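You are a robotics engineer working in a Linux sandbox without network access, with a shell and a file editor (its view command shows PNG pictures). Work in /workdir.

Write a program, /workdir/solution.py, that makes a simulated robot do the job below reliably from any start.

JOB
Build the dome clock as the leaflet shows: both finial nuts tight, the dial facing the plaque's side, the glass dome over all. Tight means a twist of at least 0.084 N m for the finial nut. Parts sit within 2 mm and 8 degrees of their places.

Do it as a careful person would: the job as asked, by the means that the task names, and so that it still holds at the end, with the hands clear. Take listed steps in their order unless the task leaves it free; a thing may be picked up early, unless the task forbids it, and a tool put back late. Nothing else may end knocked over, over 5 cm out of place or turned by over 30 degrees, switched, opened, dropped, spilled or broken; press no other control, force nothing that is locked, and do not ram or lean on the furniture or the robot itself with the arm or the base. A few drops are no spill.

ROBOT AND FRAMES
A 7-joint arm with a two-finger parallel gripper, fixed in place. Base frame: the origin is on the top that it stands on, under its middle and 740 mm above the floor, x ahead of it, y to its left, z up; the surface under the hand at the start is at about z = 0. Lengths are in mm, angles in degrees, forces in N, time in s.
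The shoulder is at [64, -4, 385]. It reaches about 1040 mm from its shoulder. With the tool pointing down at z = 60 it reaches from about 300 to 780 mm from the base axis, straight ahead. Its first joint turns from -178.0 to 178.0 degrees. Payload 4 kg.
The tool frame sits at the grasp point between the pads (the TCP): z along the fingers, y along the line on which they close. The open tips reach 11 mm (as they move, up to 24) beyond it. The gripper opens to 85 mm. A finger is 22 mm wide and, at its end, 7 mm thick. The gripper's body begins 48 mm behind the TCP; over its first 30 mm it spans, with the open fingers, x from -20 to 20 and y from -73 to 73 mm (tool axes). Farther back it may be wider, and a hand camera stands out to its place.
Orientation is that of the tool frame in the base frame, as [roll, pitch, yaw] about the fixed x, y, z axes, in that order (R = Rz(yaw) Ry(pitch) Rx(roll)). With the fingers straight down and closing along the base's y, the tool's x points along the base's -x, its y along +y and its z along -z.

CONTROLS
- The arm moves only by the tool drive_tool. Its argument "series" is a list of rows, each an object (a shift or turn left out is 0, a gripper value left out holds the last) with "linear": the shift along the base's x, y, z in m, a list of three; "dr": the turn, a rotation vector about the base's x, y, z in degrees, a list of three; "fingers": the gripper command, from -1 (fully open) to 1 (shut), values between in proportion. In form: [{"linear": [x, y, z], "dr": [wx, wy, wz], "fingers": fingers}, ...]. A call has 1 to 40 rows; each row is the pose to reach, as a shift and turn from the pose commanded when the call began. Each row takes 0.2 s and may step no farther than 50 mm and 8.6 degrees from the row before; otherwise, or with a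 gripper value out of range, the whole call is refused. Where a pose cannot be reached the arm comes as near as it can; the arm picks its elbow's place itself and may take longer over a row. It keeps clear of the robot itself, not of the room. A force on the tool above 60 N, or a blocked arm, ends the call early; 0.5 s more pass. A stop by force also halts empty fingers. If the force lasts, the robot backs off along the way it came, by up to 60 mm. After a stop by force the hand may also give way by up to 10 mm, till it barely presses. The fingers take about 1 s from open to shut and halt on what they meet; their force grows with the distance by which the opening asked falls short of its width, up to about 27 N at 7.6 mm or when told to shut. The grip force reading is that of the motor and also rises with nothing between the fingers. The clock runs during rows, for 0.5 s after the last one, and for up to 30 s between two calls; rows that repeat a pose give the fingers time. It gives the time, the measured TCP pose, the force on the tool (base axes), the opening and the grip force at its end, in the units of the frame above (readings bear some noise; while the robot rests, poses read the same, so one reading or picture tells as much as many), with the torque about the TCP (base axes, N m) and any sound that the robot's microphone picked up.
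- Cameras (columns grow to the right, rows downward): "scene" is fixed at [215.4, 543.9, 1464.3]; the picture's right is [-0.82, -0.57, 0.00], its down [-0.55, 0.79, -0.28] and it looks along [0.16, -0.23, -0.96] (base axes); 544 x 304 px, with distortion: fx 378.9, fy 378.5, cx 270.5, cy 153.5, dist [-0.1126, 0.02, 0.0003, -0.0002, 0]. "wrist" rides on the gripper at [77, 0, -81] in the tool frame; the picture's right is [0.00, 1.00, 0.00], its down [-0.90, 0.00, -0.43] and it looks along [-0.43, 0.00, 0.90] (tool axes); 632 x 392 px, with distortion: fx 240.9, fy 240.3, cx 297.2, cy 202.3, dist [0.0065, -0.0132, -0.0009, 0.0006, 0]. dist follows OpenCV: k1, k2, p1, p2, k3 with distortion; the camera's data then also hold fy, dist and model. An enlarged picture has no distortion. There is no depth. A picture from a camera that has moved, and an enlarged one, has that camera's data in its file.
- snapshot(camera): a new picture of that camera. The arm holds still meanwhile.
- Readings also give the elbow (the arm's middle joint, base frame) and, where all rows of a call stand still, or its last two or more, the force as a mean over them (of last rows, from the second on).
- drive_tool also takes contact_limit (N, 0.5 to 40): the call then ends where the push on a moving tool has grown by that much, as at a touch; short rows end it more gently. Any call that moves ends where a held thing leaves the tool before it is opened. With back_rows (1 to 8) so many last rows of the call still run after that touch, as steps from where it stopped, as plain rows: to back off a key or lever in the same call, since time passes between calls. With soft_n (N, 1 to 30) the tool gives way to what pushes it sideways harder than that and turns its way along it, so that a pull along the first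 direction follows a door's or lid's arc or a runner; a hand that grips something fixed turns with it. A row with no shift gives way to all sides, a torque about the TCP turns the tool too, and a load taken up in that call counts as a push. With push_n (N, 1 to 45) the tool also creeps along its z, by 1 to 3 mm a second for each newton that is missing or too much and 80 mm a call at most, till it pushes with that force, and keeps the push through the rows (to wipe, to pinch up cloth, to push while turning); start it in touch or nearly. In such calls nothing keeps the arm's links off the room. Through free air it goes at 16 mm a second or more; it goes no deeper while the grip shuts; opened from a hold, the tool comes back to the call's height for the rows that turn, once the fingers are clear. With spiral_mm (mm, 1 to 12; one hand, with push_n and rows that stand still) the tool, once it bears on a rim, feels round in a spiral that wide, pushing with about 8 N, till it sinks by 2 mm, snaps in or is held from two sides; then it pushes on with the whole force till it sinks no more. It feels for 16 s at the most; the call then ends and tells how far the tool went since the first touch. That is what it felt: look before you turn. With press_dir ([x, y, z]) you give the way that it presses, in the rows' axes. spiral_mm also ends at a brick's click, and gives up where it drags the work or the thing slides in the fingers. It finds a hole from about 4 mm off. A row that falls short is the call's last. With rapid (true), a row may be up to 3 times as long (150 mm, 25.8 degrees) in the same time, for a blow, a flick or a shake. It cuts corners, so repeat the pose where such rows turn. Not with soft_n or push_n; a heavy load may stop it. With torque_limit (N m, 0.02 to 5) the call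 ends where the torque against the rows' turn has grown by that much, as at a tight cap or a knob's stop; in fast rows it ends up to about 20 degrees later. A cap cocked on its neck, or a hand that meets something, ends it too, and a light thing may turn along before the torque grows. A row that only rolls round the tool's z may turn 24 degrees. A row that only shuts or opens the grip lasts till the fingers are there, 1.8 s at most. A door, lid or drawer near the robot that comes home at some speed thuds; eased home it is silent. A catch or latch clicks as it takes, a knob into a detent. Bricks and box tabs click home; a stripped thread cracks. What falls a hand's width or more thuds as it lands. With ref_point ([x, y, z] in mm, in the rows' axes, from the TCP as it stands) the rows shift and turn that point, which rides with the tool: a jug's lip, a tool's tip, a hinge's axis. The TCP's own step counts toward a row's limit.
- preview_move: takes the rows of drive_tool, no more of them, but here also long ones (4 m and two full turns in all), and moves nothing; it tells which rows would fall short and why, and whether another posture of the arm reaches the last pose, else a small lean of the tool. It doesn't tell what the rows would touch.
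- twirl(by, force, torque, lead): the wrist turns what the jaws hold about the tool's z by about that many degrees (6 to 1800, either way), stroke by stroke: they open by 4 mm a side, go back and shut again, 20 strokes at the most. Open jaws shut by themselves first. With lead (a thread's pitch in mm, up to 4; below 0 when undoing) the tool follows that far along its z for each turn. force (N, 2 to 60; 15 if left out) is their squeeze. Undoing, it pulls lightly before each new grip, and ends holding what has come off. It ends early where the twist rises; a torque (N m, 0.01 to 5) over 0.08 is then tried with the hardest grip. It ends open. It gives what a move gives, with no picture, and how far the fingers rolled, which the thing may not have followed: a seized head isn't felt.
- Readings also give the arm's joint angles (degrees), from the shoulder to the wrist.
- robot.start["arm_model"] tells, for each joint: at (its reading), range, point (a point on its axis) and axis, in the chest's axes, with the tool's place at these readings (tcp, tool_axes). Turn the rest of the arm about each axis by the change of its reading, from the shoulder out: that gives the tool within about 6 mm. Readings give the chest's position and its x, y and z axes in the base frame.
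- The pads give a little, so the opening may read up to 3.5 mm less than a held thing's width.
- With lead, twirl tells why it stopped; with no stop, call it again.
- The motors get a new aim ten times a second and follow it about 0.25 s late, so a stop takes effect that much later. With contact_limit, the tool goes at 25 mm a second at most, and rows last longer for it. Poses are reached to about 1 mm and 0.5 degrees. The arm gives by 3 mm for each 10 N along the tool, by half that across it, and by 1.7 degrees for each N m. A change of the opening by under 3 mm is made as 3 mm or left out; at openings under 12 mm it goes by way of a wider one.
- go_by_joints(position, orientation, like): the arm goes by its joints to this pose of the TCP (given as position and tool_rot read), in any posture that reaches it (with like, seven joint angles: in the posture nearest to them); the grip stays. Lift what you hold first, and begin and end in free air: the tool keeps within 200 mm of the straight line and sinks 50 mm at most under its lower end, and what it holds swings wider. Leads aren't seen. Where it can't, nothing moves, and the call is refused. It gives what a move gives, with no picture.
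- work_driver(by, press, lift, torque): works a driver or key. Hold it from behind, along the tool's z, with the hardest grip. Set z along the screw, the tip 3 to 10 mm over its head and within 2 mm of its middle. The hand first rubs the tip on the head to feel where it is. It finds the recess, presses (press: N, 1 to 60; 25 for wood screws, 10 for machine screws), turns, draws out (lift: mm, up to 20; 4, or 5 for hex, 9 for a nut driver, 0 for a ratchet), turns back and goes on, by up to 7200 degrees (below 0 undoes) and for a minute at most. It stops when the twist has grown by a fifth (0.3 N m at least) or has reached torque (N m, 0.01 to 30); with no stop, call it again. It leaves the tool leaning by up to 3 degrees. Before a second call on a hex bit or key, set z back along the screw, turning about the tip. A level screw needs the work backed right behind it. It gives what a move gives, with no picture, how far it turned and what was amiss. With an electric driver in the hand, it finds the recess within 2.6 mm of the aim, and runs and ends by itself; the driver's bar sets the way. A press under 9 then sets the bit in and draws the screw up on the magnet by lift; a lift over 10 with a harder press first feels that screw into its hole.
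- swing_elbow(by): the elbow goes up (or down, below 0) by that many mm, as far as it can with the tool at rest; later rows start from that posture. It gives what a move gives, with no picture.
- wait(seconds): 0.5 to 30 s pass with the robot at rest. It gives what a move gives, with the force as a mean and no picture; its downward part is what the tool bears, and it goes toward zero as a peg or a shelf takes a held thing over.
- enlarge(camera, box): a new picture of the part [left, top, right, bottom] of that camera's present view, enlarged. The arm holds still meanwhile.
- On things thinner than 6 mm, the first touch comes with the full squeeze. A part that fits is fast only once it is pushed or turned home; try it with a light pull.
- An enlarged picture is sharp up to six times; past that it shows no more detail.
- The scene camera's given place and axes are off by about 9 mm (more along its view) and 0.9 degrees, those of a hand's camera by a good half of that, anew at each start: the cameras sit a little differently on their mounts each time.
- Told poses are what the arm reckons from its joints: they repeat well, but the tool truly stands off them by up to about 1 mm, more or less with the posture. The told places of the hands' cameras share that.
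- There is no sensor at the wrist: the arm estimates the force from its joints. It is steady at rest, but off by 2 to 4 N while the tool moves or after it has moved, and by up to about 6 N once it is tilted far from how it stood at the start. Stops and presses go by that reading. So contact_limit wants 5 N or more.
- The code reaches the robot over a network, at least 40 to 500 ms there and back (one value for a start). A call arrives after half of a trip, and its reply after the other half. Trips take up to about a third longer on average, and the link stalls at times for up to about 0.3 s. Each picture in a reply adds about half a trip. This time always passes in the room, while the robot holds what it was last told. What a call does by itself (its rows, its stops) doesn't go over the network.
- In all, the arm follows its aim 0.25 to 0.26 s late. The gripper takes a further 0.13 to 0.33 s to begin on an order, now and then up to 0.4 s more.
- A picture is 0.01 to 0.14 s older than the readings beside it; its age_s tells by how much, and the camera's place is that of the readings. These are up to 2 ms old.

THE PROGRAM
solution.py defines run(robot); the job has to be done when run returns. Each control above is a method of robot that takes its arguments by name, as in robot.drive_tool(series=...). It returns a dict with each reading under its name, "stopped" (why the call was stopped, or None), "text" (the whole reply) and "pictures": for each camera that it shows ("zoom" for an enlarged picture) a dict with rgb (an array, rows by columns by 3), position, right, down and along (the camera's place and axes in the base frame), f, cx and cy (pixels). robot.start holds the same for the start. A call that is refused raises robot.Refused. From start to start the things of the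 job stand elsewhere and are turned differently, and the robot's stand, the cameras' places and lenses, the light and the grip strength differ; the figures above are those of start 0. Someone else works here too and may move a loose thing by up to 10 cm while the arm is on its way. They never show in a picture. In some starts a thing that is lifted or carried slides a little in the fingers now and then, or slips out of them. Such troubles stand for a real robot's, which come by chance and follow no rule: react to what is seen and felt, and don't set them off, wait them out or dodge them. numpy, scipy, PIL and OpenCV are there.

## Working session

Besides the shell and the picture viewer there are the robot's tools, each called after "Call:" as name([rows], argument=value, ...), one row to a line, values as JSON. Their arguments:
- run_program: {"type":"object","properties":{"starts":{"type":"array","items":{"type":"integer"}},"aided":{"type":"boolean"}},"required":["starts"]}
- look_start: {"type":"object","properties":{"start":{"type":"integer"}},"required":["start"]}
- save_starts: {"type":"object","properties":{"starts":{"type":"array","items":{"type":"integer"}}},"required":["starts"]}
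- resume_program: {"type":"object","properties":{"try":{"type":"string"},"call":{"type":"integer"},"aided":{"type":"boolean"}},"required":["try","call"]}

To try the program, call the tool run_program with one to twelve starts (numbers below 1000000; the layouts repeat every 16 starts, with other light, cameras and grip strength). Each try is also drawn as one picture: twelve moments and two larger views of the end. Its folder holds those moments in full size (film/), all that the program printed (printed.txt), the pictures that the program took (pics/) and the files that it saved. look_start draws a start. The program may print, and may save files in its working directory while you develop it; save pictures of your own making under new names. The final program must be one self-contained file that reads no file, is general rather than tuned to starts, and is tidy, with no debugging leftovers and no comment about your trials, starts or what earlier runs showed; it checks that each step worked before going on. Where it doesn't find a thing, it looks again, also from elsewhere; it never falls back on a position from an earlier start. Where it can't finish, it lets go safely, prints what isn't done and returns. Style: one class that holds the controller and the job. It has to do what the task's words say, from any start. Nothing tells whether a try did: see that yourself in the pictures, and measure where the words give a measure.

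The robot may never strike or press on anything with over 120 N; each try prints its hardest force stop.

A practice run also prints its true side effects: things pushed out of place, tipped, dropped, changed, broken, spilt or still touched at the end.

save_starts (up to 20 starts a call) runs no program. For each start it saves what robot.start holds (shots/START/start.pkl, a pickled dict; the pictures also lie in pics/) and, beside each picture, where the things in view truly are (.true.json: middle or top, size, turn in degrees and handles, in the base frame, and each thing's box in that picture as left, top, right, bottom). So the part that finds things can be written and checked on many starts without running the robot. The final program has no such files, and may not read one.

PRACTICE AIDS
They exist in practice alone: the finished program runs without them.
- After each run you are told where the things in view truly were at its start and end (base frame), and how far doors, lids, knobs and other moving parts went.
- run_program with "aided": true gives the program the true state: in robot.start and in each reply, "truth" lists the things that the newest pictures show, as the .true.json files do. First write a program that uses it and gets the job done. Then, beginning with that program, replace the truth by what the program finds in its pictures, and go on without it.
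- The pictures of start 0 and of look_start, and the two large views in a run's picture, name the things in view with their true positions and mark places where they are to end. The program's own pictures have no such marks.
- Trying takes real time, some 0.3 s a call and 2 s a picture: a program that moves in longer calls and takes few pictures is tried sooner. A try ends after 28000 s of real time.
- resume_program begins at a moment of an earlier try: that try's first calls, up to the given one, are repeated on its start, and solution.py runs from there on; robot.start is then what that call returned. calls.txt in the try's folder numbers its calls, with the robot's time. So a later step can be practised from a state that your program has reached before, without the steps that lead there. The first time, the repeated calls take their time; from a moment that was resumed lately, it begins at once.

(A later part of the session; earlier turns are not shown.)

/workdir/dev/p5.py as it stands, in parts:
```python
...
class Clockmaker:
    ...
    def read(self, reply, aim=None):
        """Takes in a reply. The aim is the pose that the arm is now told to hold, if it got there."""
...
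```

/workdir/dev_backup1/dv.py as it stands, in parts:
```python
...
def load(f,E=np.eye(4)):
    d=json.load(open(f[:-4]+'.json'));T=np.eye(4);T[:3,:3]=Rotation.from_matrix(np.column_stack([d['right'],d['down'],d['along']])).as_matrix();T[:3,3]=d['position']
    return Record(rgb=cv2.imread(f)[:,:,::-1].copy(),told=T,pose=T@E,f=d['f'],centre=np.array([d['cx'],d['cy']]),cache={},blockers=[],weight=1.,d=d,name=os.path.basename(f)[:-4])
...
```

```bash
cd /workdir && cat dev/p5.py
```

```text
# ------------------------------------------------------------------------------------ the worker

SEEN = 0.22
MARGIN = 12.0
LOOSE_TOP = 72.0
SIGHT = unit([-0.57, 0, 0.82])
LEVEL = (30, 30, 0.05, 0.02, 0.02, 15)


class Trouble(Exception):
    """A step did not go as planned."""


class Thing:
    """Something on the table. Its seat is its pose on the clock's base, once it has been put there."""

    def __init__(self, kind, pose):
        self.kind, self.pose, self.seat = kind, pose, None
        self.staged = False


class Clockmaker:
    """Controls the arm and builds the clock."""

    def __init__(self, robot):
        self.robot = robot
        self.read(robot.start)
        self.lenses = robot.start["pictures"]
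        self.lens = self.lenses["wrist"]
        self.mount = inverse(self.tool) @ camera_pose(self.lens)
        self.mounts = []
        self.correction = self.mat = np.eye(4)
        self.table, self.wall = np.array([-np.inf, np.inf]), np.inf
        self.things = [Thing(STAND, np.eye(4))]
        self.floor = 0.0
        self.held = self.grip = None
        self.trail = {}
        self.dice = np.random.default_rng(1)

    # ------------------------------------------------------------------------------- moving

    def read(self, reply, aim=None):
        """Takes in a reply. The aim is the pose that the arm is now told to hold, if it got there."""
        self.tool = shift(reply["position"])
        self.tool[:3, :3] = Rotation.from_euler("xyz", reply["tool_rot"], degrees=True).as_matrix()
        self.gap = reply["finger_gap"]
        self.joints = np.array(reply["joint angles"], float)
        self.force = np.array(reply["contact_force"], float)
        stopped = reply.get("stopped")
        if aim is not None and not stopped and np.linalg.norm(aim[:3, 3] - self.tool[:3, 3]) > 5:
            stopped = "it fell short"
        self.aim = self.tool if stopped or aim is None else aim
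        return stopped

    def glide(self, goal, step=25.0, **options):
        """Moves the tool along a straight line. Returns why it was stopped, if it was."""
        way, rotation = goal[:3, 3] - self.aim[:3, 3], twist(self.aim, goal)
        count = min(38, int(max(np.linalg.norm(way) / step, np.linalg.norm(rotation) / 6)) + 1)
        shares = np.minimum(np.arange(1, count + 3) / count, 1)
        rows = [{"linear": (way * s / 1000).tolist(), "dr": (rotation * s).tolist()} for s in shares]
        return self.read(self.robot.drive_tool(series=rows, **options), goal)

    def rise(self, height, step=25.0):
        self.check(self.glide(shift(Z * height) @ self.aim, step))

    def open_to(self, gap):
        if abs(gap - self.gap) > 1.5:
            self.read(self.robot.drive_tool(series=[{"fingers": float(np.clip(1 - gap / 42.5, -1, 1))}]), self.aim)

    def obstacles(self, but=()):
        """Points on everything that the hand has to keep clear of."""
        return np.concatenate([carry(thing.pose, thing.kind.shape.cloud) for thing in self.things
                               if thing is not self.held and thing not in but])

    def over_table(self, points, margin):
        """Which points lie over the known part of the table, grown by a margin, and short of the wall behind it."""
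        local = carry(inverse(self.mat), points)[..., :2]
        return np.all((local > self.table[0] - margin) & (local < self.table[1] + margin), axis=-1) & (local[..., 1] < self.wall)

    def clear(self, tool, gap, cloud, margin=MARGIN, below=MARGIN, grip=None):
        """Whether the hand, and the held thing if its grip is given, can come straight down to a pose."""
        for shape, T in [(hand(round(gap)), tool)] + ([(self.held.kind.shape, tool @ grip.hold)] if grip else []):
            corners = carry(T, shape.corners)
            if np.any(corners[:, 2] - below < np.maximum(self.floor, self.support(corners, 2))):
                return False
            if not self.over_table(corners, 100).all() or touches(shape, T, cloud, margin, below):
                return False
        return True

    def route(self, goal):
        """The lowest clear way to a pose: how far to rise first, and the joint angles and poses to pass from there."""
        cloud = self.obstacles()
        low = min(self.aim[2, 3], goal[2, 3])
        for level in [low, *np.arange(low // 25 * 25 + 25, 520, 25)]:
            start, end = (shift(Z * max(0.0, level - T[2, 3])) @ T for T in (self.aim, goal))
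            rise = start[2, 3] - self.aim[2, 3]
            first = self.joints
            if rise > 0:
                first = nudged(first, start)
            last = posture(end, first)[0]
            if last is None:
                continue
            error = start[:3, 3] - limbs(first)[2][:3, 3]
            count = int(np.abs(last - first).max() / 4 + np.linalg.norm(end[:3, 3] - start[:3, 3]) / 15) + 2
            way = []
            for share in np.linspace(0, 1, count):
                joints = first + share * (last - first)
                elbow, wrist, tool = limbs(joints)
                tool = shift((1 - share) * error) @ tool
                if not (self.clear(tool, self.gap, cloud, grip=self.grip) and passes(elbow, wrist, cloud)):
                    break
                way.append((joints, tool))
            else:
                pieces = int(np.abs(last - first).max() / 70) + 1
                return rise, [way[round(k * (count - 1) / pieces)] for k in range(1, pieces + 1)]
        raise Trouble("there is no clear way for the arm")

    def travel(self, goal):
        """Goes up, across and down to a pose, clear of everything that is known."""
        rise, way = self.route(goal)
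        for _ in range(3):
            if rise > 0:
                self.rise(rise + 1)
                rise, way = self.route(goal)
        for joints, tool in way:
            orientation = Rotation.from_matrix(tool[:3, :3]).as_euler("xyz", degrees=True)
            try:
                reply = self.robot.go_by_joints(position=tool[:3, 3].tolist(), orientation=orientation.tolist(),
                                                like=joints.tolist())
            except self.robot.Refused as refusal:
                raise Trouble(f"the arm refused a move: {refusal}")
            self.check(self.read(reply, tool))
        self.check(self.glide(goal))

    def reach(self, goal):
        """Travels to a pose if there is a clear way to it, and tells whether there was."""
        try:
            self.route(goal)
        except Trouble:
            return False
        self.travel(goal)
        return True

    def check(self, stopped):
        if stopped:
            raise Trouble(f"a move was stopped: {stopped}")

    # ------------------------------------------------------------------------------ looking

    def picture(self, box=None, camera="wrist"):
        """An undistorted view of a box of a camera's picture, or of all of it."""
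        height, width = self.lenses[camera]["rgb"].shape[:2]
        box = [0, 0, width, height] if box is None else [int(v) for v in box]
        shot = self.robot.enlarge(camera=camera, box=box)["pictures"]["zoom"]
        told = camera_pose(shot)
        on_hand = camera == "wrist"
        if on_hand:
            self.mounts.append(inverse(self.tool) @ told)
            self.tool = told @ inverse(self.mount)
        return Record(rgb=np.asarray(shot["rgb"]), told=told, pose=told @ self.correction if on_hand else told,
                      f=shot["f"], centre=np.array([shot["cx"], shot["cy"]]), cache={},
                      blockers=[(hand(round(self.gap), False), self.tool, 0.8)] if on_hand else [])

    def close_up(self, place, size):
        """An enlarged view of what lies within some distance of a place."""
        lens = Record(pose=self.tool @ self.mount @ self.correction, f=self.lens["f"],
                      centre=np.array([self.lens["cx"], self.lens["cy"]]))
        pixel, depth = project(lens, place)
        whole = np.array(self.lens["rgb"].shape[1::-1])
        half = whole * np.clip(size * lens.f / depth / whole[1], 1 / 12, 1 / 2)
        pixel = np.clip(pixel, half, whole - half)
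        return self.picture(np.r_[pixel - half, pixel + half])

    def look(self, place, size, count, slant, distance, but=(), seen=()):
        """Enlarged views of a place from several sides, if possible at a slant from the vertical and at a distance."""
        cloud, others = self.obstacles(), self.others(*but)
        target = place + size / 3 * np.array([[0, 0, 0], X, -X, Y, -Y])
        options = []
        for towards, lean, farther in product(range(0, 360, 15), range(-40, 61, 10), (1, 1.25, 1.6)):
            T = pointing(towards, lean)
            sight = T[:3, :3] @ SIGHT
            T = placed(T, place - farther * distance * sight - T[:3, :3] @ self.mount[:3, 3])
            cost = abs(angle(sight, -Z) - slant) + 30 * (farther - 1) + 0.2 * max(lean, 0)
            if cost < 60:
                joints, awkward = posture(T, self.joints)
                options += [(cost + 0.3 * awkward, T, sight, joints)] * (joints is not None)
        views, apart = [], 1.6 * slant * np.sin(np.pi / max(count, 3))
        while options and len(views) < count:
            sights = [place - view.pose[:3, 3] for view in [*seen, *views]]
            options.sort(key=lambda o: -o[0] - 0.03 * np.abs(o[3] - self.joints).sum()
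                         - sum(max(0.0, apart - angle(o[2], sight)) for sight in sights))
            while options:
                _, T, _, _ = options.pop()
                eye = carry(T, self.mount[:3, 3])
                if (self.clear(T, self.gap, cloud)
                        and not any(hidden(target, eye, shape, at).sum() > 1 for shape, at, _ in others) and self.reach(T)):
                    views.append(self.close_up(place, size))
                    break
        return views

    def overlook(self, place, towards, height=340):
        """Takes the hand high over a place, or as near to that as it comes with ease."""
        out = (np.asarray(place) - SHOULDER) * [1, 1, 0]
        place = SHOULDER * [1, 1, 0] + unit(out) * np.clip(np.linalg.norm(out), 310, 620) + Z * height
        poses = [pointing(towards + extra, 0, place) for extra in (0, 15, -15, 30, -30)]
        self.travel(min(poses, key=lambda T: posture(T, self.joints)[1] + angle(T[:3, 0], heading(towards)) / 2))

    def survey(self):
        """Pictures of the whole work place from above everything on it."""
        stations = [(x, -50 * s, 90 * s) for s in SIDES for x in (-260, 0, 260)] + [(-100, 0, 0), (100, 0, 180)]
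        stations = [(carry(self.mat, [x, y, 0]), bearing(self.mat[:3, 0]) + towards) for x, y, towards in stations]
        stations.sort(key=lambda station: wrap(station[1] - bearing(station[0] - SHOULDER)))
        views = []
        for place, towards in stations:
            self.overlook(place, towards)
            views += [self.picture(box) for box in self.tiles()]
        return views

    def get_bearings(self):
        """Finds the work mat, surveys the table and calibrates the hand camera. Returns the views of the survey."""
        self.floor = 280.0
        self.open_to(85)
        wide = [self.picture(camera="scene"), self.picture()]
        self.rise(360 - self.aim[2, 3])
        centre = find_mat(wide)[0][:3, 3]
        for extra in (120, 0, -120):
            self.overlook(centre, bearing(centre - SHOULDER) + extra, 360)
            wide.append(self.picture())
        self.mat, self.wood = find_mat(wide)
        views = wide[2:] + self.survey()
        self.floor = 0.0
        mount = np.mean(self.mounts[:4] + self.mounts[4::4], axis=0)
        self.mount = frame(mount[:3, 0], mount[:3, 2], mount[:3, 3])
        self.correction, spots = calibrate(views)
        self.table = np.percentile((spots - self.mat[:2, 3]) @ self.mat[:2, :2], [0.3, 99.7], axis=0)
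        for view in views:
            view.pose = view.told @ self.correction
        return views

    def tiles(self):
        """The whole picture of the hand camera, and three boxes that show its clear part twice as large."""
        height, width = self.lens["rgb"].shape[:2]
        corners = [(0, 0.08 * height), (0.45 * width, 0.08 * height), (0.22 * width, 0.4 * height)]
        return [None] + [(x, y, x + width / 2, y + height / 2) for x, y in corners]

    # ------------------------------------------------------------------------ knowing the place

    def others(self, *but):
        """The known things that may hide something, as models, poses and margins."""
        return [(thing.kind.shape, thing.pose, -0.5 if thing.kind in BOARDS else 1.0) for thing in self.things
                if thing is not self.held and thing not in but]

    def support(self, points, margin=0.0):
        """The height of what things would lie on at some points: the table or a board."""
        height = np.zeros(np.shape(points)[:-1])
        for thing in self.things:
            if thing.kind in BOARDS:
                local = np.abs(carry(inverse(thing.pose), points)[..., :2])
                height[np.all(local < thing.kind.shape.hulls[0].high[:2] + margin, axis=-1)] = BOARD_TOP
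        return height

    def missing(self):
        """The kinds of the parts whose places aren't known, one for each part."""
        kinds = [BASE] + [kind for kind, _ in STEPS]
        for thing in self.things:
            if thing.kind in kinds:
                kinds.remove(thing.kind)
        return kinds

    def standing(self, kind, T, views):
        """The pose of a thing that stands level near pose T, and the share of its edges that the views confirm."""
        views = best_views(views, carry(T, kind.shape.middle), self.others())
        return fit(kind.shape, T, views, self.others(), (6, 3, 1.5, 0.8), LEVEL, count=300)[:2]

    def find_boards(self, views):
        """Finds the two boards, and the parts that stand in their holders."""
        points = grid(-420, 421, -138, 139, 3.0, BOARD_TOP, self.mat)
        scores = consensus(views, "wood", self.wood, points, self.others())
        for board in BOARDS:
            a, b = board.shape.hulls[0].high[:2]
            options = []
            for T in patches(scores, points, lambda x, y: np.maximum(abs(x) - a, abs(y) - b), 10, range(-90, 90, 4)):
                for spin in (0, 180):
                    pose, share = self.standing(board, T @ turn(Z, spin), views)
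                    parts = [(part, *self.standing(part, pose @ at, views)) for owner, part, at in HOLDERS if owner is board]
                    options.append((share + np.mean([part[2] for part in parts]), pose, parts))
            _, pose, parts = max(options, key=lambda option: option[0])
            self.things += [Thing(board, pose)] + [Thing(part, T) for part, T, share in parts if share > SEEN]
            scores[self.support(points) > 0] = -1

    def find_leaflet(self, views):
        points = grid(-520, 520, -480, 480, 3.0, 0, self.mat)
        scores = consensus(views, "ivory", self.wood, points, self.others())
        guesses = patches(scores, points, lambda x, y: np.maximum(abs(x) - 212, np.where(y < 20, -y, 99)), 20,
                          range(-40, 41, 2))
        pose, _ = max((self.standing(LEAFLET, T, views) for T in guesses), key=lambda option: option[1])
        self.things.append(Thing(LEAFLET, pose))
        self.wall = carry(inverse(self.mat) @ pose, LEAFLET.shape.corners)[:, 1].max()

    def find_dome(self, views, points):
        """Looks for the dome by its knob."""
        points = points + Z * DOME.holds[0][0]
        scores = consensus(views, "brass", self.wood, points, self.others())
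        options = [self.standing(DOME, T, views) for T in patches(scores, points, lambda x, y: np.hypot(x, y) - 11, 10, [0])]
        pose, share = max(options, key=lambda option: option[1])
        if share > SEEN:
            self.things.append(Thing(DOME, pose))

    def find_base(self, views):
        """Looks for the clock's base by its brass plate and its plaque."""
        points = grid(-620, 620, -480, 480, 3.0, PLATE_TOP, self.mat)
        scores = consensus(views, "brass", self.wood, points, self.others())
        for T in patches(scores, points, lambda x, y: np.hypot(x, y) - 48, 12, [0]):
            T = self.standing(BASE, T, views)[0]
            ring = np.array([[T[:3, 3] + 63 * heading(degrees) + 8 * Z for degrees in range(360)]])
            plaque = ndimage.uniform_filter1d(consensus(views, "brass", self.wood, ring)[0], 33, mode="wrap").argmax()
            pose, share = self.standing(BASE, shift(T[:3, 3]) @ turn(Z, plaque + 90), views)
            if share > SEEN:
                self.things.append(Thing(BASE, pose))
                self.things[-1].seat = np.eye(4)
                return

    def blobs(self, views, points, colour):
        """Where the views agree on a colour that no known thing explains, as middles and areas, largest first."""
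        scores = consensus(views, colour, self.wood, points + (7 + self.support(points))[..., None] * Z, self.others())
        scores[~self.over_table(points, 15)] = -1
        labels, count = ndimage.label(ndimage.gaussian_filter(scores, 0.8) > -0.3)
        cell = np.linalg.norm(points[0, 1] - points[0, 0]) ** 2
        found = [(points[labels == label].mean(axis=0), np.sum(labels == label) * cell) for label in range(1, count + 1)
                 if scores[labels == label].max() > 0]
        return sorted((blob for blob in found if blob[1] > 45), key=lambda blob: -blob[1])

    def identify(self, spot, kinds, size):
        """Looks closely at a spot and notes which of some kinds of thing is there."""
        views = self.look(spot + (0.4 * size + self.support(spot)) * Z, size, 3, 40, 215)
        spots = [spot + Z * height for height in {float(self.support(spot, 12 * s)) for s in SIDES}]
        found = len(views) > 1 and recognise(kinds, spots, views, self.others(), self.wood)
        if found and found.share > SEEN:
            if found.kind in (BALL, PLINTH, COLUMN) and found.pose[2, 2] < 0:
                found.pose = found.pose @ shift(2 * found.kind.shape.middle) @ OVER
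            self.things.append(Thing(found.kind, found.pose))
            return self.things[-1]

    def scan(self, views, points):
        """Looks for the missing parts wherever the views show something new, within a grid of points on the table."""
        if DOME in self.missing():
            self.find_dome(views, points)
        empty = [np.full(3, np.inf)]
        self.floor = LOOSE_TOP
        for colour in ["brass"] * 3 + ["ivory"]:
            if any(kind.colour == colour for kind in self.missing()):
                for spot, area in self.blobs(views, points, colour)[:20]:
                    kinds = [kind for kind in dict.fromkeys(self.missing()) if kind not in (BASE, DOME)
                             and kind.colour == colour and 0.33 * kind.shape.radius ** 2 < area]
                    size = 8 + 1.3 * max((kind.shape.radius for kind in kinds), default=0)
                    if kinds and cdist([spot], empty).min() > 5 and not self.identify(spot, kinds, size):
                        empty.append(spot)
        self.floor = 0.0

    def take_stock(self, views):
        """Finds everything on the table in the views of a survey."""
        self.find_leaflet(views)
        self.find_base(views)
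        self.find_boards(views)
        self.scan(views, grid(-620, 620, -480, 480, 2.5, 0, self.mat))
```

```bash
cd /workdir && cat dev/p6.py dev/p7.py; cat dev/x3.py; cat dev/sv.py
```

```text
    def search(self, kind, place):
        """Looks for a missing part around a place, and then all over the table."""
        self.open_to(85)
        if place is not None:
            self.floor = 190.0 if DOME in self.missing() else LOOSE_TOP
            views = self.look(place * [1, 1, 0], 150, 4, 22, 400, but=self.things)
            self.scan(views, grid(-170, 170, -170, 170, 2.5, 0, shift(place * [1, 1, 0])))
        if kind in self.missing():
            self.floor = 280.0
            self.scan(self.survey(), grid(-620, 620, -480, 480, 2.5, 0, self.mat))
        if kind in self.missing():
            raise Trouble(f"no {kind.name} was found")

    def lose(self, thing):
        """Forgets where a thing is."""
        self.things.remove(thing)
        self.trail[thing.kind] = carry(thing.pose, thing.kind.shape.middle)

    def loose(self, kind):
        """The loose part of a kind that is nearest to the hand, after a search if need be."""
        if not any(thing.kind is kind and thing.seat is None for thing in self.things):
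            self.search(kind, self.trail.get(kind))
        return min((thing for thing in self.things if thing.kind is kind and thing.seat is None),
                   key=lambda thing: np.linalg.norm(thing.pose[:3, 3] - self.tool[:3, 3]))

    def note(self, thing, pose):
        """Notes a new pose of a thing; what is seated on it goes along."""
        change, thing.pose = pose @ inverse(thing.pose), pose
        for other in self.things:
            if other.seat is not None and other.kind.host is thing.kind:
                self.note(other, change @ other.pose)

    def refit(self, thing, views, reach, slack):
        """Corrects the pose of a thing by some views, and tells whether they show it."""
        slack = (*slack[:5], slack[5] if thing.kind.period else 0.01)
        others = self.others(thing) + ([(self.held.kind.shape, self.tool @ self.grip.hold, 1.0)] if self.held else [])
        pose, share, _ = fit(thing.kind.shape, thing.pose, views, others, np.geomspace(reach, 0.2, 5), slack)
        if share > SEEN:
            self.note(thing, pose)
        return share > SEEN

    # ------------------------------------------------------------------------------- planning

    def access(self, kind, grip, pose, cloud, rise):
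        """How hard it is to have the hand on a thing at a pose and to rise from there, with the opening to use."""
        tool = pose @ inverse(grip.hold)
        joints, awkward = posture(tool, self.joints)
        best = Record(cost=np.inf)
        if joints is None or posture(shift(Z * rise) @ tool, joints)[0] is None or not passes(*limbs(joints)[:2], cloud):
            return best
        own = carry(pose, kind.shape.cloud)
        for penalty, play, margin in ((30, 6, 1), (12, 9, 2), (0, 9, 4)):
            gap = max(grip.width + play, 13)
            if not (all(self.clear(tool, opening, cloud, margin, 1.0) for opening in (gap, grip.width))
                    and not touches(hand(round(gap)), tool, own, 1.0, 1.0)):
                break
            best = Record(cost=penalty + 0.3 * awkward, tool=tool, pose=pose, gap=gap, grip=grip)
        return best

    def goal(self, kind, seat):
        """The pose in which a part is to sit, given its seat on the base."""
        host = next(thing for thing in self.things if thing.kind is kind.host)
        return host.pose @ inverse(host.seat) @ seat

    def placing(self, kind, grip, seat, cloud):
        """The best way to put a part, held with some grip, on its seat, and from how high it has to drop there."""
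        best = Record(cost=np.inf)
        if kind is NUT and (abs(grip.hold[0, 3]) > 1.5 or angle(grip.hold[:3, 2], -Z) > 4):
            return best
        for drop in [2.5, 4] if kind is BALL else [0.7] + [drop for drop in (3, 6, 9) if drop < kind.entry - 4]:
            for pose in kind.variants(shift(Z * drop) @ self.goal(kind, seat)) if 3 * drop < best.cost else ():
                way = self.access(kind, grip, pose, cloud, kind.entry + 25)
                way.cost, way.drop = way.cost + 3 * drop, drop
                best = min(best, way, key=lambda way: way.cost)
        return best

    def choose_grip(self, thing, estimate, outlook):
        """The best way to pick a thing up. What follows is judged by a quick estimate and by a thorough outlook."""
        kind, cloud = thing.kind, self.obstacles(but=[thing])
        poses = np.array(kind.variants(thing.pose))
        options = []
        for grip in grips(kind):
            bound = grip.cost + estimate(grip)
            tools = poses @ inverse(grip.hold)
            bottoms = (tools[:, 2, :3] @ hand(round(grip.width)).corners.T).min(axis=1) + tools[:, 2, 3]
            above = (bottoms > self.support(thing.pose[:3, 3], -8) + 1) & (tools[:, 2, 2] < -0.3) & (bound < np.inf)
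            options += [(bound + 30 * abs(tools[i, 2, 1]) + self.dice.random(), grip, poses[i]) for i in np.nonzero(above)[0]]
        best, outlooks = Record(cost=np.inf), {}
        for bound, grip, pose in sorted(options, key=lambda option: option[0]):
            if bound > best.cost - 15 or len(outlooks) > 40:
                break
            if outlooks.get(id(grip), 0) < np.inf:
                way = self.access(kind, grip, pose, cloud, 50)
                if bound + way.cost < best.cost:
                    if id(grip) not in outlooks:
                        outlooks[id(grip)] = outlook(grip, cloud)
                    way.cost += bound + outlooks[id(grip)]
                    best = min(best, way, key=lambda way: way.cost)
        return best

    def free_spots(self):
        """Places on the table with room all around, the best first."""
        points = grid(-100, 700, -600, 700, 20).reshape(-1, 3)
        out = np.linalg.norm((points - SHOULDER)[:, :2], axis=1)
        points, out = (values[self.over_table(points, -70) & (out > 330) & (out < 640)] for values in (points, out))
        cloud = self.obstacles()[::4]
        space = (cdist(points[:, :2], cloud[:, :2]) - 0.7 * np.minimum(cloud[:, 2], 150)).min(axis=1)
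        return points[np.argsort(0.25 * np.abs(out - 450) - np.minimum(space, 90) + 10 * self.dice.random(len(out)))]

    # ------------------------------------------------------------------------------- handling

    def stereo(self, place, size):
        """Close views of a place from where the hand is and, if there is room, from a little to the side before."""
        here, cloud, views = self.aim, self.obstacles(), []
        for side in SIDES:
            aside = shift(Z * 15) @ here @ shift(0, 45 * side, 0)
            if all(self.clear(shift(Z * 15) @ here @ shift(0, step * side, 0), self.gap, cloud, 5, 5, self.grip)
                   for step in (9, 18, 27, 36, 45)) and posture(aside, self.joints)[0] is not None:
                self.rise(15)
                self.check(self.glide(aside))
                views.append(self.close_up(place, size))
                self.check(self.glide(shift(Z * 15) @ here))
                self.check(self.glide(here))
                break
        return views + [self.close_up(place, size)]

    def pick(self, thing, way):
        """Takes a thing, after a last look at where it is, and lifts it."""
        kind, grip = thing.kind, way.grip
        thing.pose = way.pose
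        self.open_to(way.gap)
        self.travel(shift(Z * 25) @ way.tool)
        views = self.stereo(carry(thing.pose, kind.shape.middle), kind.shape.radius + 6)
        level = thing.pose[2, 2] > 0.9998
        seen = self.refit(thing, views, 2.5, (3, 3, 0.7, 0.1, 0.1, 5) if level or kind is BALL else (3, 3, 1, 4, 4, 4))
        if not seen:
            self.lose(thing)
            raise Trouble(f"the {kind.name} is no longer where it was")
        tool = thing.pose @ inverse(grip.hold)
        tool[2, 3] = max(tool[2, 3], way.tool[2, 3] - 0.5)
        self.check(self.glide(shift(Z * 15) @ tool, 5, contact_limit=7))
        self.check(self.glide(tool, 3, contact_limit=7))
        self.held, self.grip = thing, Record(hold=inverse(self.tool) @ thing.pose, width=grip.width)
        self.open_to(0)
        if not -4.5 < self.gap - grip.width < 2.5:
            self.let_go(way.gap)
            self.lose(thing)
            raise Trouble(f"the fingers missed the {kind.name}")
        self.rise(22, 4)
        self.sight_held()

    def sight_held(self):
        """Measures how the held thing lies in the hand, where it may have slid. Returns the view."""
        kind, expected = self.held.kind, self.tool @ self.grip.hold
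        view = self.close_up(carry(expected, kind.shape.middle) - 4 * Z, kind.shape.radius + 10)
        pitch = 0.01 if kind is BALL else 1.0

        def settle(T, play):
            return fit(kind.shape, T, [view], self.others(), np.geomspace(0.6 + play / 3, 0.2, 5),
                       (play, 0.6, play, 0.5 * pitch, 4 * play * pitch, 0.5 * pitch), expected, axes=self.tool[:3, :3])

        pose, share, _ = settle(expected, 0.7)
        if share < 0.4 or np.linalg.norm(pose[:3, 3] - expected[:3, 3]) > 1.5:
            pivot = self.tool @ shift(Z * (fingertip(self.grip.width) - 4))
            starts = [pivot @ shift(x, 0, z) @ turn(Y, tilt) @ inverse(pivot) @ expected
                      for x, z, tilt in product((0, 4, -4), (0, 4, -4, 8), (0,) if kind is BALL else (0, 12, -12))]
            pose, share, _ = max((settle(T, 5) for T in starts), key=lambda result: result[1] * result[2])
        if share < SEEN:
            raise Trouble(f"the {kind.name} is not seen in the fingers")
        self.grip.hold = inverse(self.tool) @ pose
        return view

    def let_go(self, gap):
        """Opens the fingers and rises clear of what they held."""
        thing = self.held
        thing.pose = self.tool @ self.grip.hold
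        self.held = self.grip = None
        self.open_to(gap)
        self.rise(25, 5)

    def set_down(self):
        """Puts the held thing on a free spot, as upright as the hand can, and sees how it came to rest."""
        kind, cloud, spots = self.held.kind, self.obstacles(), self.free_spots()[:40:3]
        costs, heights = releases(kind, self.grip)
        best = Record(cost=np.inf)
        for i in np.argsort(costs)[:30]:
            for rank, spot in enumerate(spots):
                for towards in range(0, 360, 20) if costs[i] + 4 * rank < best.cost - 15 else ():
                    pose = pointing(towards, LEANS[i], Z * heights[i]) @ self.grip.hold
                    pose = shift(spot - carry(pose, kind.shape.middle) * [1, 1, 0]) @ pose
                    way = self.access(kind, self.grip, pose, cloud, 50)
                    way.cost, way.spot = way.cost + costs[i] + 4 * rank, spot
                    best = min(best, way, key=lambda way: way.cost)
        if best.cost == np.inf:
            raise Trouble(f"there is no place to set the {kind.name} down")
        self.travel(shift(Z * 15) @ best.tool)
        self.glide(best.tool, 2, contact_limit=6)
        thing = self.held
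        self.let_go(best.gap + 4)
        self.lose(thing)
        self.open_to(85)
        self.floor = kind.shape.radius
        thing = self.identify(best.spot, [kind], 8 + 1.3 * kind.shape.radius)
        self.floor = 0.0
        if thing:
            thing.staged = True

    def examine_ball(self, ball):
        """Looks all around a ball for its hole. One that shows no hole stands on it."""
        self.open_to(85)
        middle = carry(ball.pose, 7.5 * Z)
        views = self.look(middle, 12, 2, 35, 135, but=[ball]) + self.look(middle, 12, 6, 75, 135, but=[ball])
        if not self.refit(ball, views, 1.5, (2, 2, 0.7, 0.01, 0.01, 0.01)):
            self.lose(ball)
            raise Trouble("the ball is no longer where it was")
        middle = carry(ball.pose, 7.5 * Z)
        hole, plainness = find_hole(ball.pose, views, self.others(ball))
        ball.pose = shift(middle) @ swing(-Z, hole if plainness > 12 else -Z) @ shift(-7.5 * Z)

    def fetch(self, kind, seat):
        """Takes a part of a kind with a grip that serves to put it on its seat, by way of a free spot if need be."""
        for _ in range(6):
            thing = self.loose(kind)
            if kind is BALL and thing.staged:
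                self.examine_ball(thing)
            upright = angle(thing.pose[:3, 2], Z) < 3 and (kind is not BALL or thing.staged)
            direct = staging = Record(cost=np.inf)
            if upright or kind in (CARRIER, CREST):
                direct = self.choose_grip(thing, lambda grip: 0.4 * abs(grip.pitch),
                                          lambda grip, cloud: self.placing(kind, grip, seat, cloud).cost)
            if direct.cost > 70 and not (thing.staged and direct.cost < np.inf):
                staging = self.choose_grip(thing, lambda grip: releases(kind, grip)[0].min(), lambda grip, cloud: 50)
            if min(direct.cost, staging.cost) == np.inf:
                raise Trouble(f"the hand cannot get at the {kind.name}")
            self.pick(thing, direct if direct.cost < staging.cost else staging)
            if direct.cost < staging.cost:
                return
            self.set_down()
        raise Trouble(f"the {kind.name} could not be turned upright")

    # ------------------------------------------------------------------------------- building

    def sight_clock(self, kind, view):
        """Measures where the base stands, and in a close view the part that is to guide the next one."""
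        base, host = (next(thing for thing in self.things if thing.kind is k) for k in (BASE, kind.host))
        if not self.refit(base, [self.close_up(carry(base.pose, 40 * Z), 75)], 2.5, (2, 2, 0.7, 0.15, 0.15, 2)):
            raise Trouble("the base is not where it was")
        self.refit(host, [view], 1.0, (0.5, 0.5, 0.4, 0.1, 0.1, 10 if host.kind is CARRIER else 0.5))

    def over_seat(self, seat, height):
        """The tool's pose that puts the held part at a height over its seat."""
        kind = self.held.kind
        return shift(Z * height) @ kind.nearest(self.goal(kind, seat), self.tool @ self.grip.hold) @ inverse(self.grip.hold)

    def insert(self, seat):
        """Brings the held part over its seat, lines it up by sight and lowers it."""
        thing, kind = self.held, self.held.kind
        way = self.placing(kind, self.grip, seat, self.obstacles())
        if way.cost == np.inf:
            raise Trouble(f"the {kind.name} cannot be put in place as it is held")
        self.travel(shift(Z * (kind.entry + 9 - way.drop)) @ way.tool)
        for nudge in (0, 0, 0.8, -0.8):
            for height in (kind.entry + 4, kind.entry + 1.8):
                self.sight_clock(kind, self.sight_held())
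                self.check(self.glide(self.over_seat(seat, height), 2))
            aside = shift(nudge * unit(self.tool[:3, 0] * [1, 1, 0]))
            stopped = self.glide(aside @ self.over_seat(seat, max(kind.entry - 4, way.drop)), 0.7, contact_limit=6)
            if not stopped:
                break
            self.check(self.glide(self.over_seat(seat, kind.entry + 7), 3))
        else:
            raise Trouble(f"the {kind.name} does not go on")
        if kind.entry - 4 > way.drop + 0.9:
            self.glide(self.over_seat(seat, way.drop), 3 if kind.entry > 20 else 1, contact_limit=7)
        if kind is NUT:
            self.tighten()
        self.let_go(way.gap)
        goal = kind.nearest(self.goal(kind, seat), thing.pose)
        thing.pose, thing.seat = goal, inverse(self.goal(kind, np.eye(4))) @ goal
        view = self.close_up(carry(goal, kind.shape.middle), kind.shape.radius + 10)
        seen = self.refit(thing, [view], 1.5, (0.5, 0.5, 3, 2, 2, 5))
        if not seen or np.linalg.norm(thing.pose[:3, 3] - goal[:3, 3]) > 1.8 or np.linalg.norm(twist(goal, thing.pose)) > 6:
            raise Trouble(f"the {kind.name} is not on its seat")

    def tighten(self):
        raise SystemExit

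    def recover(self):
        if self.held:
            if self.gap < self.grip.width - 5:
                thing = self.held
                thing.pose = self.tool @ self.grip.hold
                self.held = self.grip = None
                self.lose(thing)
            else:
                self.set_down()

    def build(self):
        if len(self.things) == 1:
            self.take_stock(self.get_bearings())
        while (done := sum(thing.seat is not None for thing in self.things) - 1) < len(STEPS):
            kind, seat = STEPS[done]
            for attempt in range(4):
                try:
                    self.fetch(kind, seat)
                    self.insert(seat)
                    break
                except Trouble as trouble:
                    print(trouble)
                    if "not on its seat" in str(trouble):
                        return
                    self.recover()
            else:
                return
def main(c):
    r=c.robot;t=c.held
    for i in range(5):
        a=r.twirl(by=720,force=20,torque=0.13,lead=0.8);c.read(a)
        print(a['text'].replace('\n',' | ')[-520:],'\n',a['position'],a['tool_rot'],a['finger_gap'],[k for k in a])
        t.pose=shift(*t.pose[:2,3],94.5) if i else placed(c.tool@c.grip.hold,(c.tool@c.grip.hold)[:3,3]);c.held=c.grip=None
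        v=c.close_up(carry(t.pose,[0,0,8]),22);T,sh,_=fit(NUT.shape,t.pose,[v],c.others(t),(4,2,1,.5,.25),(.3,.3,5,1,1,.01));print('nut',T[:3,3],sh)
        if 'rise' in a['text'] or 'tight' in a['text']: break
exec(open('/workdir/dev/dv.py').read())
for f in ('p4','p4b'): exec(open(f'/workdir/dev/{f}.py').read())
exec(open('/workdir/dev/p5.py').read()+open('/workdir/dev/p6.py').read())
import pickle,time
def unpk(v,E=np.eye(4),name=''):
    return Record(rgb=cv2.imdecode(v['png'],1),told=v['told'],pose=v['told']@E if v['tool'] is not None else v['told'],f=v['f'],centre=v['centre'],cache={},weight=1.,name=name,
      blockers=[(hand(85,False),v['tool'],.8)] if v['tool'] is not None else [])
def SV(s,cal=True):
    f=sorted(glob.glob(f'/workdir/runs/01[234]_start{s}/survey.pkl'))[-1]
    d=pickle.load(open(f,'rb'));E=np.eye(4);d=Record(**d)
    if cal: E,d.table=pickle.load(open(f'/workdir/dev/cal{s}.pkl','rb'))
    d.E=E;d.wide=[unpk(v,E,f'w{i}') for i,v in enumerate(d.wide)];d.views=[unpk(v,E,f'{s}:{i}') for i,v in enumerate(d.views)]
    return d
DEBUG=0
NAMES={'base':'dome clock base','platform':'clock platform','movement':'dome clock movement','crest':'dial crest'}
def offline(s):
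    class R: pass
    r=R();r.start=pickle.load(open(f'/workdir/shots/{s%16}/start.pkl','rb'))
    c=Clockmaker(r);d=SV(s);c.mat,c.wood=find_mat(d.wide);c.correction=d.E;c.table=d.table
    return c,d
def compare(c,truth,quiet=True):
    out=[]
    for t in c.things:
        tr=[x for x in truth if x['name']==NAMES.get(t.kind.name,t.kind.name)]
        if not tr: continue
        w=carry(t.pose,t.kind.shape.corners);m=carry(t.pose,t.kind.shape.middle)
        x=min(tr,key=lambda x:np.linalg.norm(m-x['centre']));e=m-x['centre'];tilt=angle(t.pose[:3,2],Z)
        dy=wrap(bearing(t.pose[:3,0])-x['yaw'],t.kind.period) if t.kind.period and tilt<40 else 0
        bad=np.linalg.norm(e)>2.6 or (t.kind is not BALL and abs(tilt-x['tilt'])>6) or abs(dy)>4
        if bad or not quiet: out.append(f"{t.kind.name} {m[:2].round()} e{e.round(1)} tilt {tilt:.0f}/{x['tilt']} dy {dy:.0f}")
    return out
ALL=[BASE,CUP,CARRIER,BALL,PLINTH,COLUMN,PLATFORM,NUT,MOVEMENT,CREST,DOME,LEFT_BOARD,RIGHT_BOARD,LEAFLET,STAND];KN={k.name:k for k in ALL}
def stock(s):
    f=sorted(glob.glob(f'/workdir/runs/*_start{s}/stock.pkl'))[-1];d=Record(**pickle.load(open(f,'rb')))
    for e in d.log+getattr(d,'balls',[]): e['views']=[unpk(v,d.E) for v in e['views']]
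    return d
```

```bash
cd /workdir && ls runs | tr '\n' ' '; ls runs/020_start0 runs/020_start0/pics | head -60; cat runs/020_start0/printed.txt | cut -c1-900; ls pics | tr '\n' ' '; tail -30 runs/019_start0/log.txt | cut -c1-200
```

```text
002_start0 003_start0 004_start0 005_start0 006_start0 007_start8 008_start8 009_start0 009_start10 009_start2 010_start0 011_start0 012_start16 012_start28 013_start17 013_start18 013_start19 013_start20 013_start21 013_start22 013_start23 014_start18 014_start24 014_start25 014_start26 014_start27 014_start29 014_start30 014_start31 015_start33 015_start36 016_start37 016_start38 016_start41 016_start43 016_start46 016_start47 017_start0 018_start0 019_start0 020_start0 runs/020_start0:
calls.txt
film
film.png
fits.pkl
log.txt
pics
printed.txt
solution.py

runs/020_start0/pics:
1257_zoom.json
1257_zoom.png
1259_zoom.json
1259_zoom.png
1261_zoom.json
1261_zoom.png
1264_zoom.json
1264_zoom.png
1266_zoom.json
1266_zoom.png
clock: 2277.4 | position: [513.8, 81.8, 122.9] | tool_rot: [179.7, -0.3, -75.9] | contact_force: [-1.5, -0.1, 0.7] | mean force: [-1.53, -0.06, 0.82] | wrist_torque: [-0.13, -0.31, 0.01] | finger_gap: 21.8 | gripper_force: 0.0 | joint angles: [20.4, 43.4, 15.2, 103.5, -17.4, 35.7, -70.8] | elbow: [334.0, 96.1, 688.9] | chest position: [0.0, -0.1, 384.8] | chest axes: [[1.0, 0.0, 0.0], [0.0, 1.0, 0.0], [0.0, 0.0, 1.0]] | fingers rolled: 720.0 | strokes: 6 
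 [513.8, 81.8, 122.9] [179.7, -0.3, -75.9] 21.8 ['stopped', 'text', 'clock', 'position', 'tool_rot', 'contact_force', 'mean force', 'wrist_torque', 'finger_gap', 'gripper_force', 'joint angles', 'elbow', 'chest position', 'chest axes', 'fingers rolled', 'strokes', 'truth', 'pictures']
nut [513.11  81.17  93.91] 0.7123167016224858
clock: 2336.2 | position: [513.6, 81.7, 121.7] | tool_rot: [179.9, -0.3, -76.3] | contact_force: [-0.2, -0.1, 1.5] | mean force: [-0.21, -0.04, 1.57] | wrist_torque: [0.0, -0.05, 0.0] | finger_gap: 21.8 | gripper_force: 0.1 | joint angles: [23.1, 43.9, 19.5, 103.9, -22.6, 36.1, -66.6] | elbow: [332.1, 110.0, 686.1] | chest position: [0.0, -0.1, 384.8] | chest axes: [[1.0, 0.0, 0.0], [0.0, 1.0, 0.0], [0.0, 0.0, 1.0]] | fingers rolled: 720.0 | strokes: 6 
 [513.6, 81.7, 121.7] [179.9, -0.3, -76.3] 21.8 ['stopped', 'text', 'clock', 'position', 'tool_rot', 'contact_force', 'mean force', 'wrist_torque', 'finger_gap', 'gripper_force', 'joint angles', 'elbow', 'chest position', 'chest axes', 'fingers rolled', 'strokes', 'truth', 'pictures']
nut [513.19  81.18  91.96] 0.689588540280578
clock: 2395.1 | position: [513.8, 82.3, 120.6] | tool_rot: [179.4, -0.7, -76.6] | contact_force: [-0.7, -0.5, 0.3] | mean force: [-0.8, -0.55, 0.34] | wrist_torque: [-0.14, -0.11, 0.15] | finger_gap: 21.8 | gripper_force: 0.0 | joint angles: [24.5, 44.5, 21.3, 103.3, -23.5, 37.1, -66.3] | elbow: [332.0, 118.0, 683.0] | chest position: [0.0, -0.1, 384.8] | chest axes: [[1.0, 0.0, 0.0], [0.0, 1.0, 0.0], [0.0, 0.0, 1.0]] | fingers rolled: 720.0 | strokes: 6 
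 [513.8, 82.3, 120.6] [179.4, -0.7, -76.6] 21.8 ['stopped', 'text', 'clock', 'position', 'tool_rot', 'contact_force', 'mean force', 'wrist_torque', 'finger_gap', 'gripper_force', 'joint angles', 'elbow', 'chest position', 'chest axes', 'fingers rolled', 'strokes', 'truth', 'pictures']
nut [513.09  81.25  90.54] 0.6471259972151816
lock: 2420.8 | position: [514.1, 81.8, 120.9] | tool_rot: [179.0, -0.4, -42.7] | contact_force: [-1.5, -0.3, 0.7] | mean force: [-1.65, -0.23, 0.72] | wrist_torque: [0.06, -0.35, -0.08] | finger_gap: 21.8 | gripper_force: 0.0 | joint angles: [18.9, 43.6, 12.5, 103.1, -13.4, 35.4, -41.4] | elbow: [337.0, 88.9, 689.0] | chest position: [0.0, -0.1, 384.8] | chest axes: [[1.0, 0.0, 0.0], [0.0, 1.0, 0.0], [0.0, 0.0, 1.0]] | fingers rolled: 133.0 | strokes: 4 | stopped: the twist at the wrist rose to the torque asked for 
 [514.1, 81.8, 120.9] [179.0, -0.4, -42.7] 21.8 ['stopped', 'text', 'clock', 'position', 'tool_rot', 'contact_force', 'mean force', 'wrist_torque', 'finger_gap', 'gripper_force', 'joint angles', 'elbow', 'chest position', 'chest axes', 'fingers rolled', 'strokes', 'truth', 'pictures']
nut [513.19  81.14  90.16] 0.7399054604284256
clock: 2432.7 | position: [514.0, 81.8, 120.9] | tool_rot: [179.1, -0.3, -47.3] | contact_force: [-1.5, -0.3, 0.3] | mean force: [-1.53, -0.34, 0.23] | wrist_torque: [0.01, -0.14, 0.17] | finger_gap: 21.8 | gripper_force: 0.1 | joint angles: [19.5, 43.7, 13.6, 103.1, -14.9, 35.5, -44.5] | elbow: [336.9, 91.9, 688.0] | chest position: [0.0, -0.1, 384.8] | chest axes: [[1.0, 0.0, 0.0], [0.0, 1.0, 0.0], [0.0, 0.0, 1.0]] | fingers rolled: 2.0 | strokes: 2 | stopped: the twist at the wrist rose to the torque asked for 
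 [514.0, 81.8, 120.9] [179.1, -0.3, -47.3] 21.8 ['stopped', 'text', 'clock', 'position', 'tool_rot', 'contact_force', 'mean force', 'wrist_torque', 'finger_gap', 'gripper_force', 'joint angles', 'elbow', 'chest position', 'chest axes', 'fingers rolled', 'strokes', 'truth', 'pictures']
nut [513.22  81.09  89.93] 0.7467407672401748
calls 1192 cpu 1
leaf.png scenes0.png scenes1.png t.png t2.png t3.png [1162]  . drive 4  [282.7, 398.1, 66.5] [-179.9, -0.1, -30.2] F [-2.5, -0.7, 1.8] g 22.7
[1164]  . drive 4  [305.0, 437.5, 66.2] [180.0, -0.1, -30.2] F [-2.4, -1.7, -0.4] g 22.7
[1165]  . drive 3  [305.3, 436.8, 51.6] [180.0, -0.1, -30.2] F [-3.1, 0.7, 2.0] g 22.7
[1166]   fit refit finial nut [1163, 1166] d [-0.66  0.06 -0.25] w [0.01 0.01 0.  ] share 0.68 len 81
[1167]  . drive 5 {'contact_limit': 7} [304.6, 437.4, 41.1] [180.0, -0.1, -30.2] F [-1.6, 0.1, 1.2] g 22.7
[1168]  . drive 7 {'contact_limit': 7} [304.5, 437.6, 26.0] [180.0, -0.1, -30.2] F [-0.6, 0.3, 0.8] g 22.7
[1169]  . drive 1  [304.5, 437.6, 26.1] [180.0, -0.1, -30.2] F [-0.7, 0.2, 1.0] g 13.4
[1170]  . drive 8  [304.6, 437.8, 48.6] [180.0, -0.1, -30.2] F [-1.1, -0.5, -0.4] g 13.4
[1171]   off aim [-0.27  0.01  0.35] [-0.03 -0.06 -0.15]
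[1171]   fit settle finial nut [1171] d [0.03 0.74 0.03] w [-0.01 -0.51  0.  ] share 0.78 len 64
[1171] == insert finial nut cpu 36
[1172]  . drive 7  [304.8, 437.5, 151.6] [180.0, -0.1, -30.2] F [-1.1, -0.5, -0.3] g 13.4
[1173]  . go_by 0  [514.6, 81.7, 150.2] [-179.8, -0.7, -74.9] F [-1.5, 0.4, 1.2] g 13.4
[1174]  . drive 3  [514.6, 82.6, 134.0] [-179.9, -0.7, -75.3] F [-0.4, 0.9, 0.2] g 13.4
[1175]   off aim [-0.07 -0.11  0.04] [-0.17 -0.03 -0.13]
[1175]   fit settle finial nut [1175] d [0.12 0.24 0.05] w [-0.04 -0.13  0.  ] share 0.75 len 61
[1176]   off aim [-0.09 -0.11 -0.06] [-0.17 -0.02 -0.13]
[1176]   fit refit base [1176] d [-0.62  0.56  0.05] w [ 0.    0.   -0.13] share 0.75 len 836
[1176]   fit refit base [1175] d [-0.05 -0.01 -0.02] w [ 0.  0. -0.] share 0.61 len 129
[1177]  . drive 5  [514.0, 83.4, 129.1] [-180.0, -0.7, -75.3] F [-0.6, -0.9, 0.7] g 13.4
[1178]   off aim [0.03 0.42 0.26] [-0.05 -0.06  0.01]
[1178]   fit settle finial nut [1178] d [-0.08  0.18 -0.11] w [-0.04 -0.02  0.  ] share 0.75 len 61
[1179]   off aim [0.03 0.42 0.26] [-0.05 -0.06  0.01]
[1179]   fit refit base [1179] d [-0.08 -0.06  0.09] w [-0.   -0.   -0.09] share 0.73 len 796
[1179]   fit refit base [1178] d [ 0.01 -0.05 -0.05] w [-0. -0. -0.] share 0.60 len 113
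[1180]  . drive 4  [513.6, 83.1, 126.8] [-180.0, -0.7, -75.3] F [-0.8, -1.1, 0.9] g 13.4
[1181]  . drive 11 {'contact_limit': 6} [513.6, 82.7, 120.7] [-180.0, -0.7, -75.3] F [-1.9, -1.6, 0.4] g 13.4
[1182]  . drive 7 {'contact_limit': 7} [513.6, 82.7, 120.7] [-180.0, -0.7, -75.3] F [-2.3, -1.2, 2.6] g 13.4 STOP stopped in row 5: the force on the tool changed by as much as was asked; the commanded
[1182]    TEXT clock: 2220.2 | position: [513.6, 82.7, 120.7] | tool_rot: [-180.0, -0.7, -75.3] | contact_force: [-2.3, -1.2, 2.6] | wrist_torque: [0.01, -0.44, -0.1] | finger_gap: 13.4 | gripper_forc
[1182] == tighten  cpu 38
```

```bash
cd /workdir && python3 -c "
import pickle
L=pickle.load(open('/dev/null','rb')) if 0 else None
" ; cat > /tmp/a.py <<'E'
exec(open('/workdir/dev/sv.py').read())
L=pickle.load(open('/workdir/runs/019_start0/fits.pkl','rb'))
for t in L[-1]['truth']: print({k:v for k,v in t.items() if k!='box'})
E
OMP_NUM_THREADS=1 python3 /tmp/a.py | cut -c1-260; tail -12 runs/020_start0/calls.txt | cut -c1-200; sed -n '/^def draw/,$p' dev/dv.py | head -60
```

```text
{'name': 'dome clock base', 'centre': [486.0, 109.0, 50.0], 'size': [128.0, 130.0, 99.0], 'yaw': -45.0, 'tilt': 0, 'foot_top_z': [0.0, 99.0]}
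{'name': 'guard cup', 'centre': [487.0, 110.0, 27.0], 'size': [23.0, 23.0, 13.0], 'yaw': 39.0, 'tilt': 0, 'foot_top_z': [20.0, 33.0]}
{'name': 'pendulum carrier', 'centre': [487.0, 110.0, 54.0], 'size': [41.0, 41.0, 58.0], 'yaw': 131.0, 'tilt': 0, 'foot_top_z': [25.0, 83.0]}
{'name': 'pendulum ball', 'centre': [485.0, 88.0, 44.0], 'size': [16.0, 16.0, 16.0], 'yaw': 180.0, 'tilt': 0, 'foot_top_z': [36.0, 52.0]}
{'name': 'pendulum ball', 'centre': [509.0, 109.0, 44.0], 'size': [16.0, 16.0, 16.0], 'yaw': 42.0, 'tilt': 0, 'foot_top_z': [36.0, 52.0]}
{'name': 'pendulum ball', 'centre': [488.0, 132.0, 44.0], 'size': [16.0, 16.0, 16.0], 'yaw': 106.0, 'tilt': 0, 'foot_top_z': [36.0, 52.0]}
{'name': 'pendulum ball', 'centre': [464.0, 112.0, 44.0], 'size': [16.0, 16.0, 16.0], 'yaw': 44.0, 'tilt': 0, 'foot_top_z': [36.0, 52.0]}
{'name': 'column plinth', 'centre': [458.0, 137.0, 25.0], 'size': [16.0, 16.0, 10.0], 'yaw': 57.0, 'tilt': 0, 'foot_top_z': [20.0, 30.0]}
{'name': 'fluted column', 'centre': [458.0, 137.0, 58.0], 'size': [11.0, 12.0, 56.0], 'yaw': -138.0, 'tilt': 0, 'foot_top_z': [30.0, 86.0]}
{'name': 'column plinth', 'centre': [514.0, 83.0, 25.0], 'size': [16.0, 16.0, 10.0], 'yaw': 32.0, 'tilt': 0, 'foot_top_z': [20.0, 30.0]}
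{'name': 'fluted column', 'centre': [514.0, 82.0, 58.0], 'size': [11.0, 12.0, 56.0], 'yaw': -152.0, 'tilt': 0, 'foot_top_z': [30.0, 86.0]}
{'name': 'clock platform', 'centre': [486.0, 110.0, 91.0], 'size': [94.0, 26.0, 12.0], 'yaw': 135.0, 'tilt': 0, 'foot_top_z': [86.0, 97.0]}
{'name': 'dome clock movement', 'centre': [300.0, 298.0, 27.0], 'size': [52.0, 29.0, 54.0], 'yaw': -152.0, 'tilt': 0, 'foot_top_z': [0.0, 54.0]}
{'name': 'dial crest', 'centre': [307.0, -22.0, 27.0], 'size': [38.0, 4.0, 26.0], 'yaw': -135.0, 'tilt': 0, 'foot_top_z': [14.0, 40.0]}
{'name': 'glass dome', 'centre': [304.0, -209.0, 89.0], 'size': [104.0, 106.0, 178.0], 'yaw': -170.0, 'tilt': 0, 'foot_top_z': [0.0, 178.0]}
{'name': 'finial nut', 'centre': [514.0, 83.0, 116.0], 'size': [13.0, 14.0, 25.0], 'yaw': -63.0, 'tilt': 1, 'foot_top_z': [103.0, 128.0]}
1181 2217.4 s drive_tool
1182 2219.0 s drive_tool
1183 2277.4 s twirl
1184 2277.5 s enlarge
1185 2336.2 s twirl
1186 2336.4 s enlarge
1187 2395.1 s twirl
1188 2395.2 s enlarge
1189 2420.8 s twirl
1190 2421.0 s enlarge
1191 2432.7 s twirl
1192 2432.8 s enlarge
def draw(view,items,scale=1,gamma=1.3,crop=None,count=500,blockers=()):
    im=(255*(view.rgb[:,:,::-1]/255.)**(1/gamma)).astype('u1');im=cv2.resize(im,None,fx=scale,fy=scale,interpolation=cv2.INTER_CUBIC);allp=[]
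    for shape,T in items:
        p,_,_=outline(shape,T,view,blockers,count)
        px=(project(view,carry(T,p))[0]+.5)*scale-.5;allp+=list(px)
        for u in px: cv2.circle(im,(int(u[0]*16),int(u[1]*16)),10,(255,0,200),-1,cv2.LINE_AA,4)
    if crop and allp:
        c=(np.min(allp,0)+np.max(allp,0))/2;im=cv2.getRectSubPix(im,crop,tuple(map(float,c)))
    cv2.putText(im,getattr(view,'name',''),(3,12),0,.4,(255,255,0),1)
    return im
def sheet(ims,n,out='/workdir/pics/t.png'):
    h=max(i.shape[0] for i in ims);w=max(i.shape[1] for i in ims)
    ims=[cv2.copyMakeBorder(i,0,h-i.shape[0],0,w-i.shape[1],0) for i in ims]
    while len(ims)%n: ims.append(ims[0]*0)
    cv2.imwrite(out,np.vstack([np.hstack(ims[i:i+n]) for i in range(0,len(ims),n)]))
def ba(files,verbose=False):
    V=[load(f) for f in files];sift=cv2.SIFT_create(1200,contrastThreshold=0.01,enable_precise_upscale=True);K=[]
    for v in V:
        k,d=sift.detectAndCompute(cv2.cvtColor(v.rgb,cv2.COLOR_RGB2GRAY),None);K.append((np.array([p.pt for p in k]),d))
    M=[]
    def setp(x):
        for i,v in enumerate(V):
            v.pose=v.told@E6(x)
            if len(x)>6: e=x[6+6*i:12+6*i];v.pose=shift(e[:3])@placed(turn(e[3:])@v.pose,v.pose[:3,3])
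    def epi(i,j,a,b):
        ra,rb=rays(V[i],a),rays(V[j],b);t=V[j].pose[:3,3]-V[i].pose[:3,3]
        n=np.cross(t,ra);n/=np.linalg.norm(n,axis=1,keepdims=True);return np.sum(n*rb,1)/np.linalg.norm(rb,axis=1)*V[j].f
    def gnd(i,a,z=0):
        r=rays(V[i],a);o=V[i].pose[:3,3];return o+r*((z-o[2])/r[:,2:])
    for i in range(len(V)):
        for j in range(i):
            m=cv2.BFMatcher().knnMatch(K[i][1],K[j][1],k=2);m=[a for a,b in m if a.distance<.75*b.distance]
            if len(m)<12: continue
            a=K[i][0][[q.queryIdx for q in m]];b=K[j][0][[q.trainIdx for q in m]]
            ok=np.linalg.norm(gnd(i,a)-gnd(j,b),axis=1)<30
            if ok.sum()<12: continue
            H,inl=cv2.findHomography(a[ok],b[ok],cv2.RANSAC,.7);inl=inl.ravel()>0
            if inl.sum()>=12: M.append((i,j,a[ok][inl][:60],b[ok][inl][:60]))
    def res(x):
        setp(x);r=[(project(V[j],gnd(i,a))[0]-b).ravel()/.4 for i,j,a,b in M]
        return np.concatenate(r+[(x[6:].reshape(-1,6)/[.2,.2,.2,.03,.03,.03]).ravel()*3])
    r=least_squares(res,np.zeros(6),loss='cauchy',f_scale=3);x1=r.x
    r=least_squares(res,np.r_[r.x,np.zeros(6*len(V))],loss='cauchy',f_scale=2,max_nfev=15)
    if verbose: print(len(M),x1,'\n',r.x[:6],np.median(abs(r.fun))*.4);print(r.x[6:].reshape(-1,6).std(0))
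    return r.x[:6]
```

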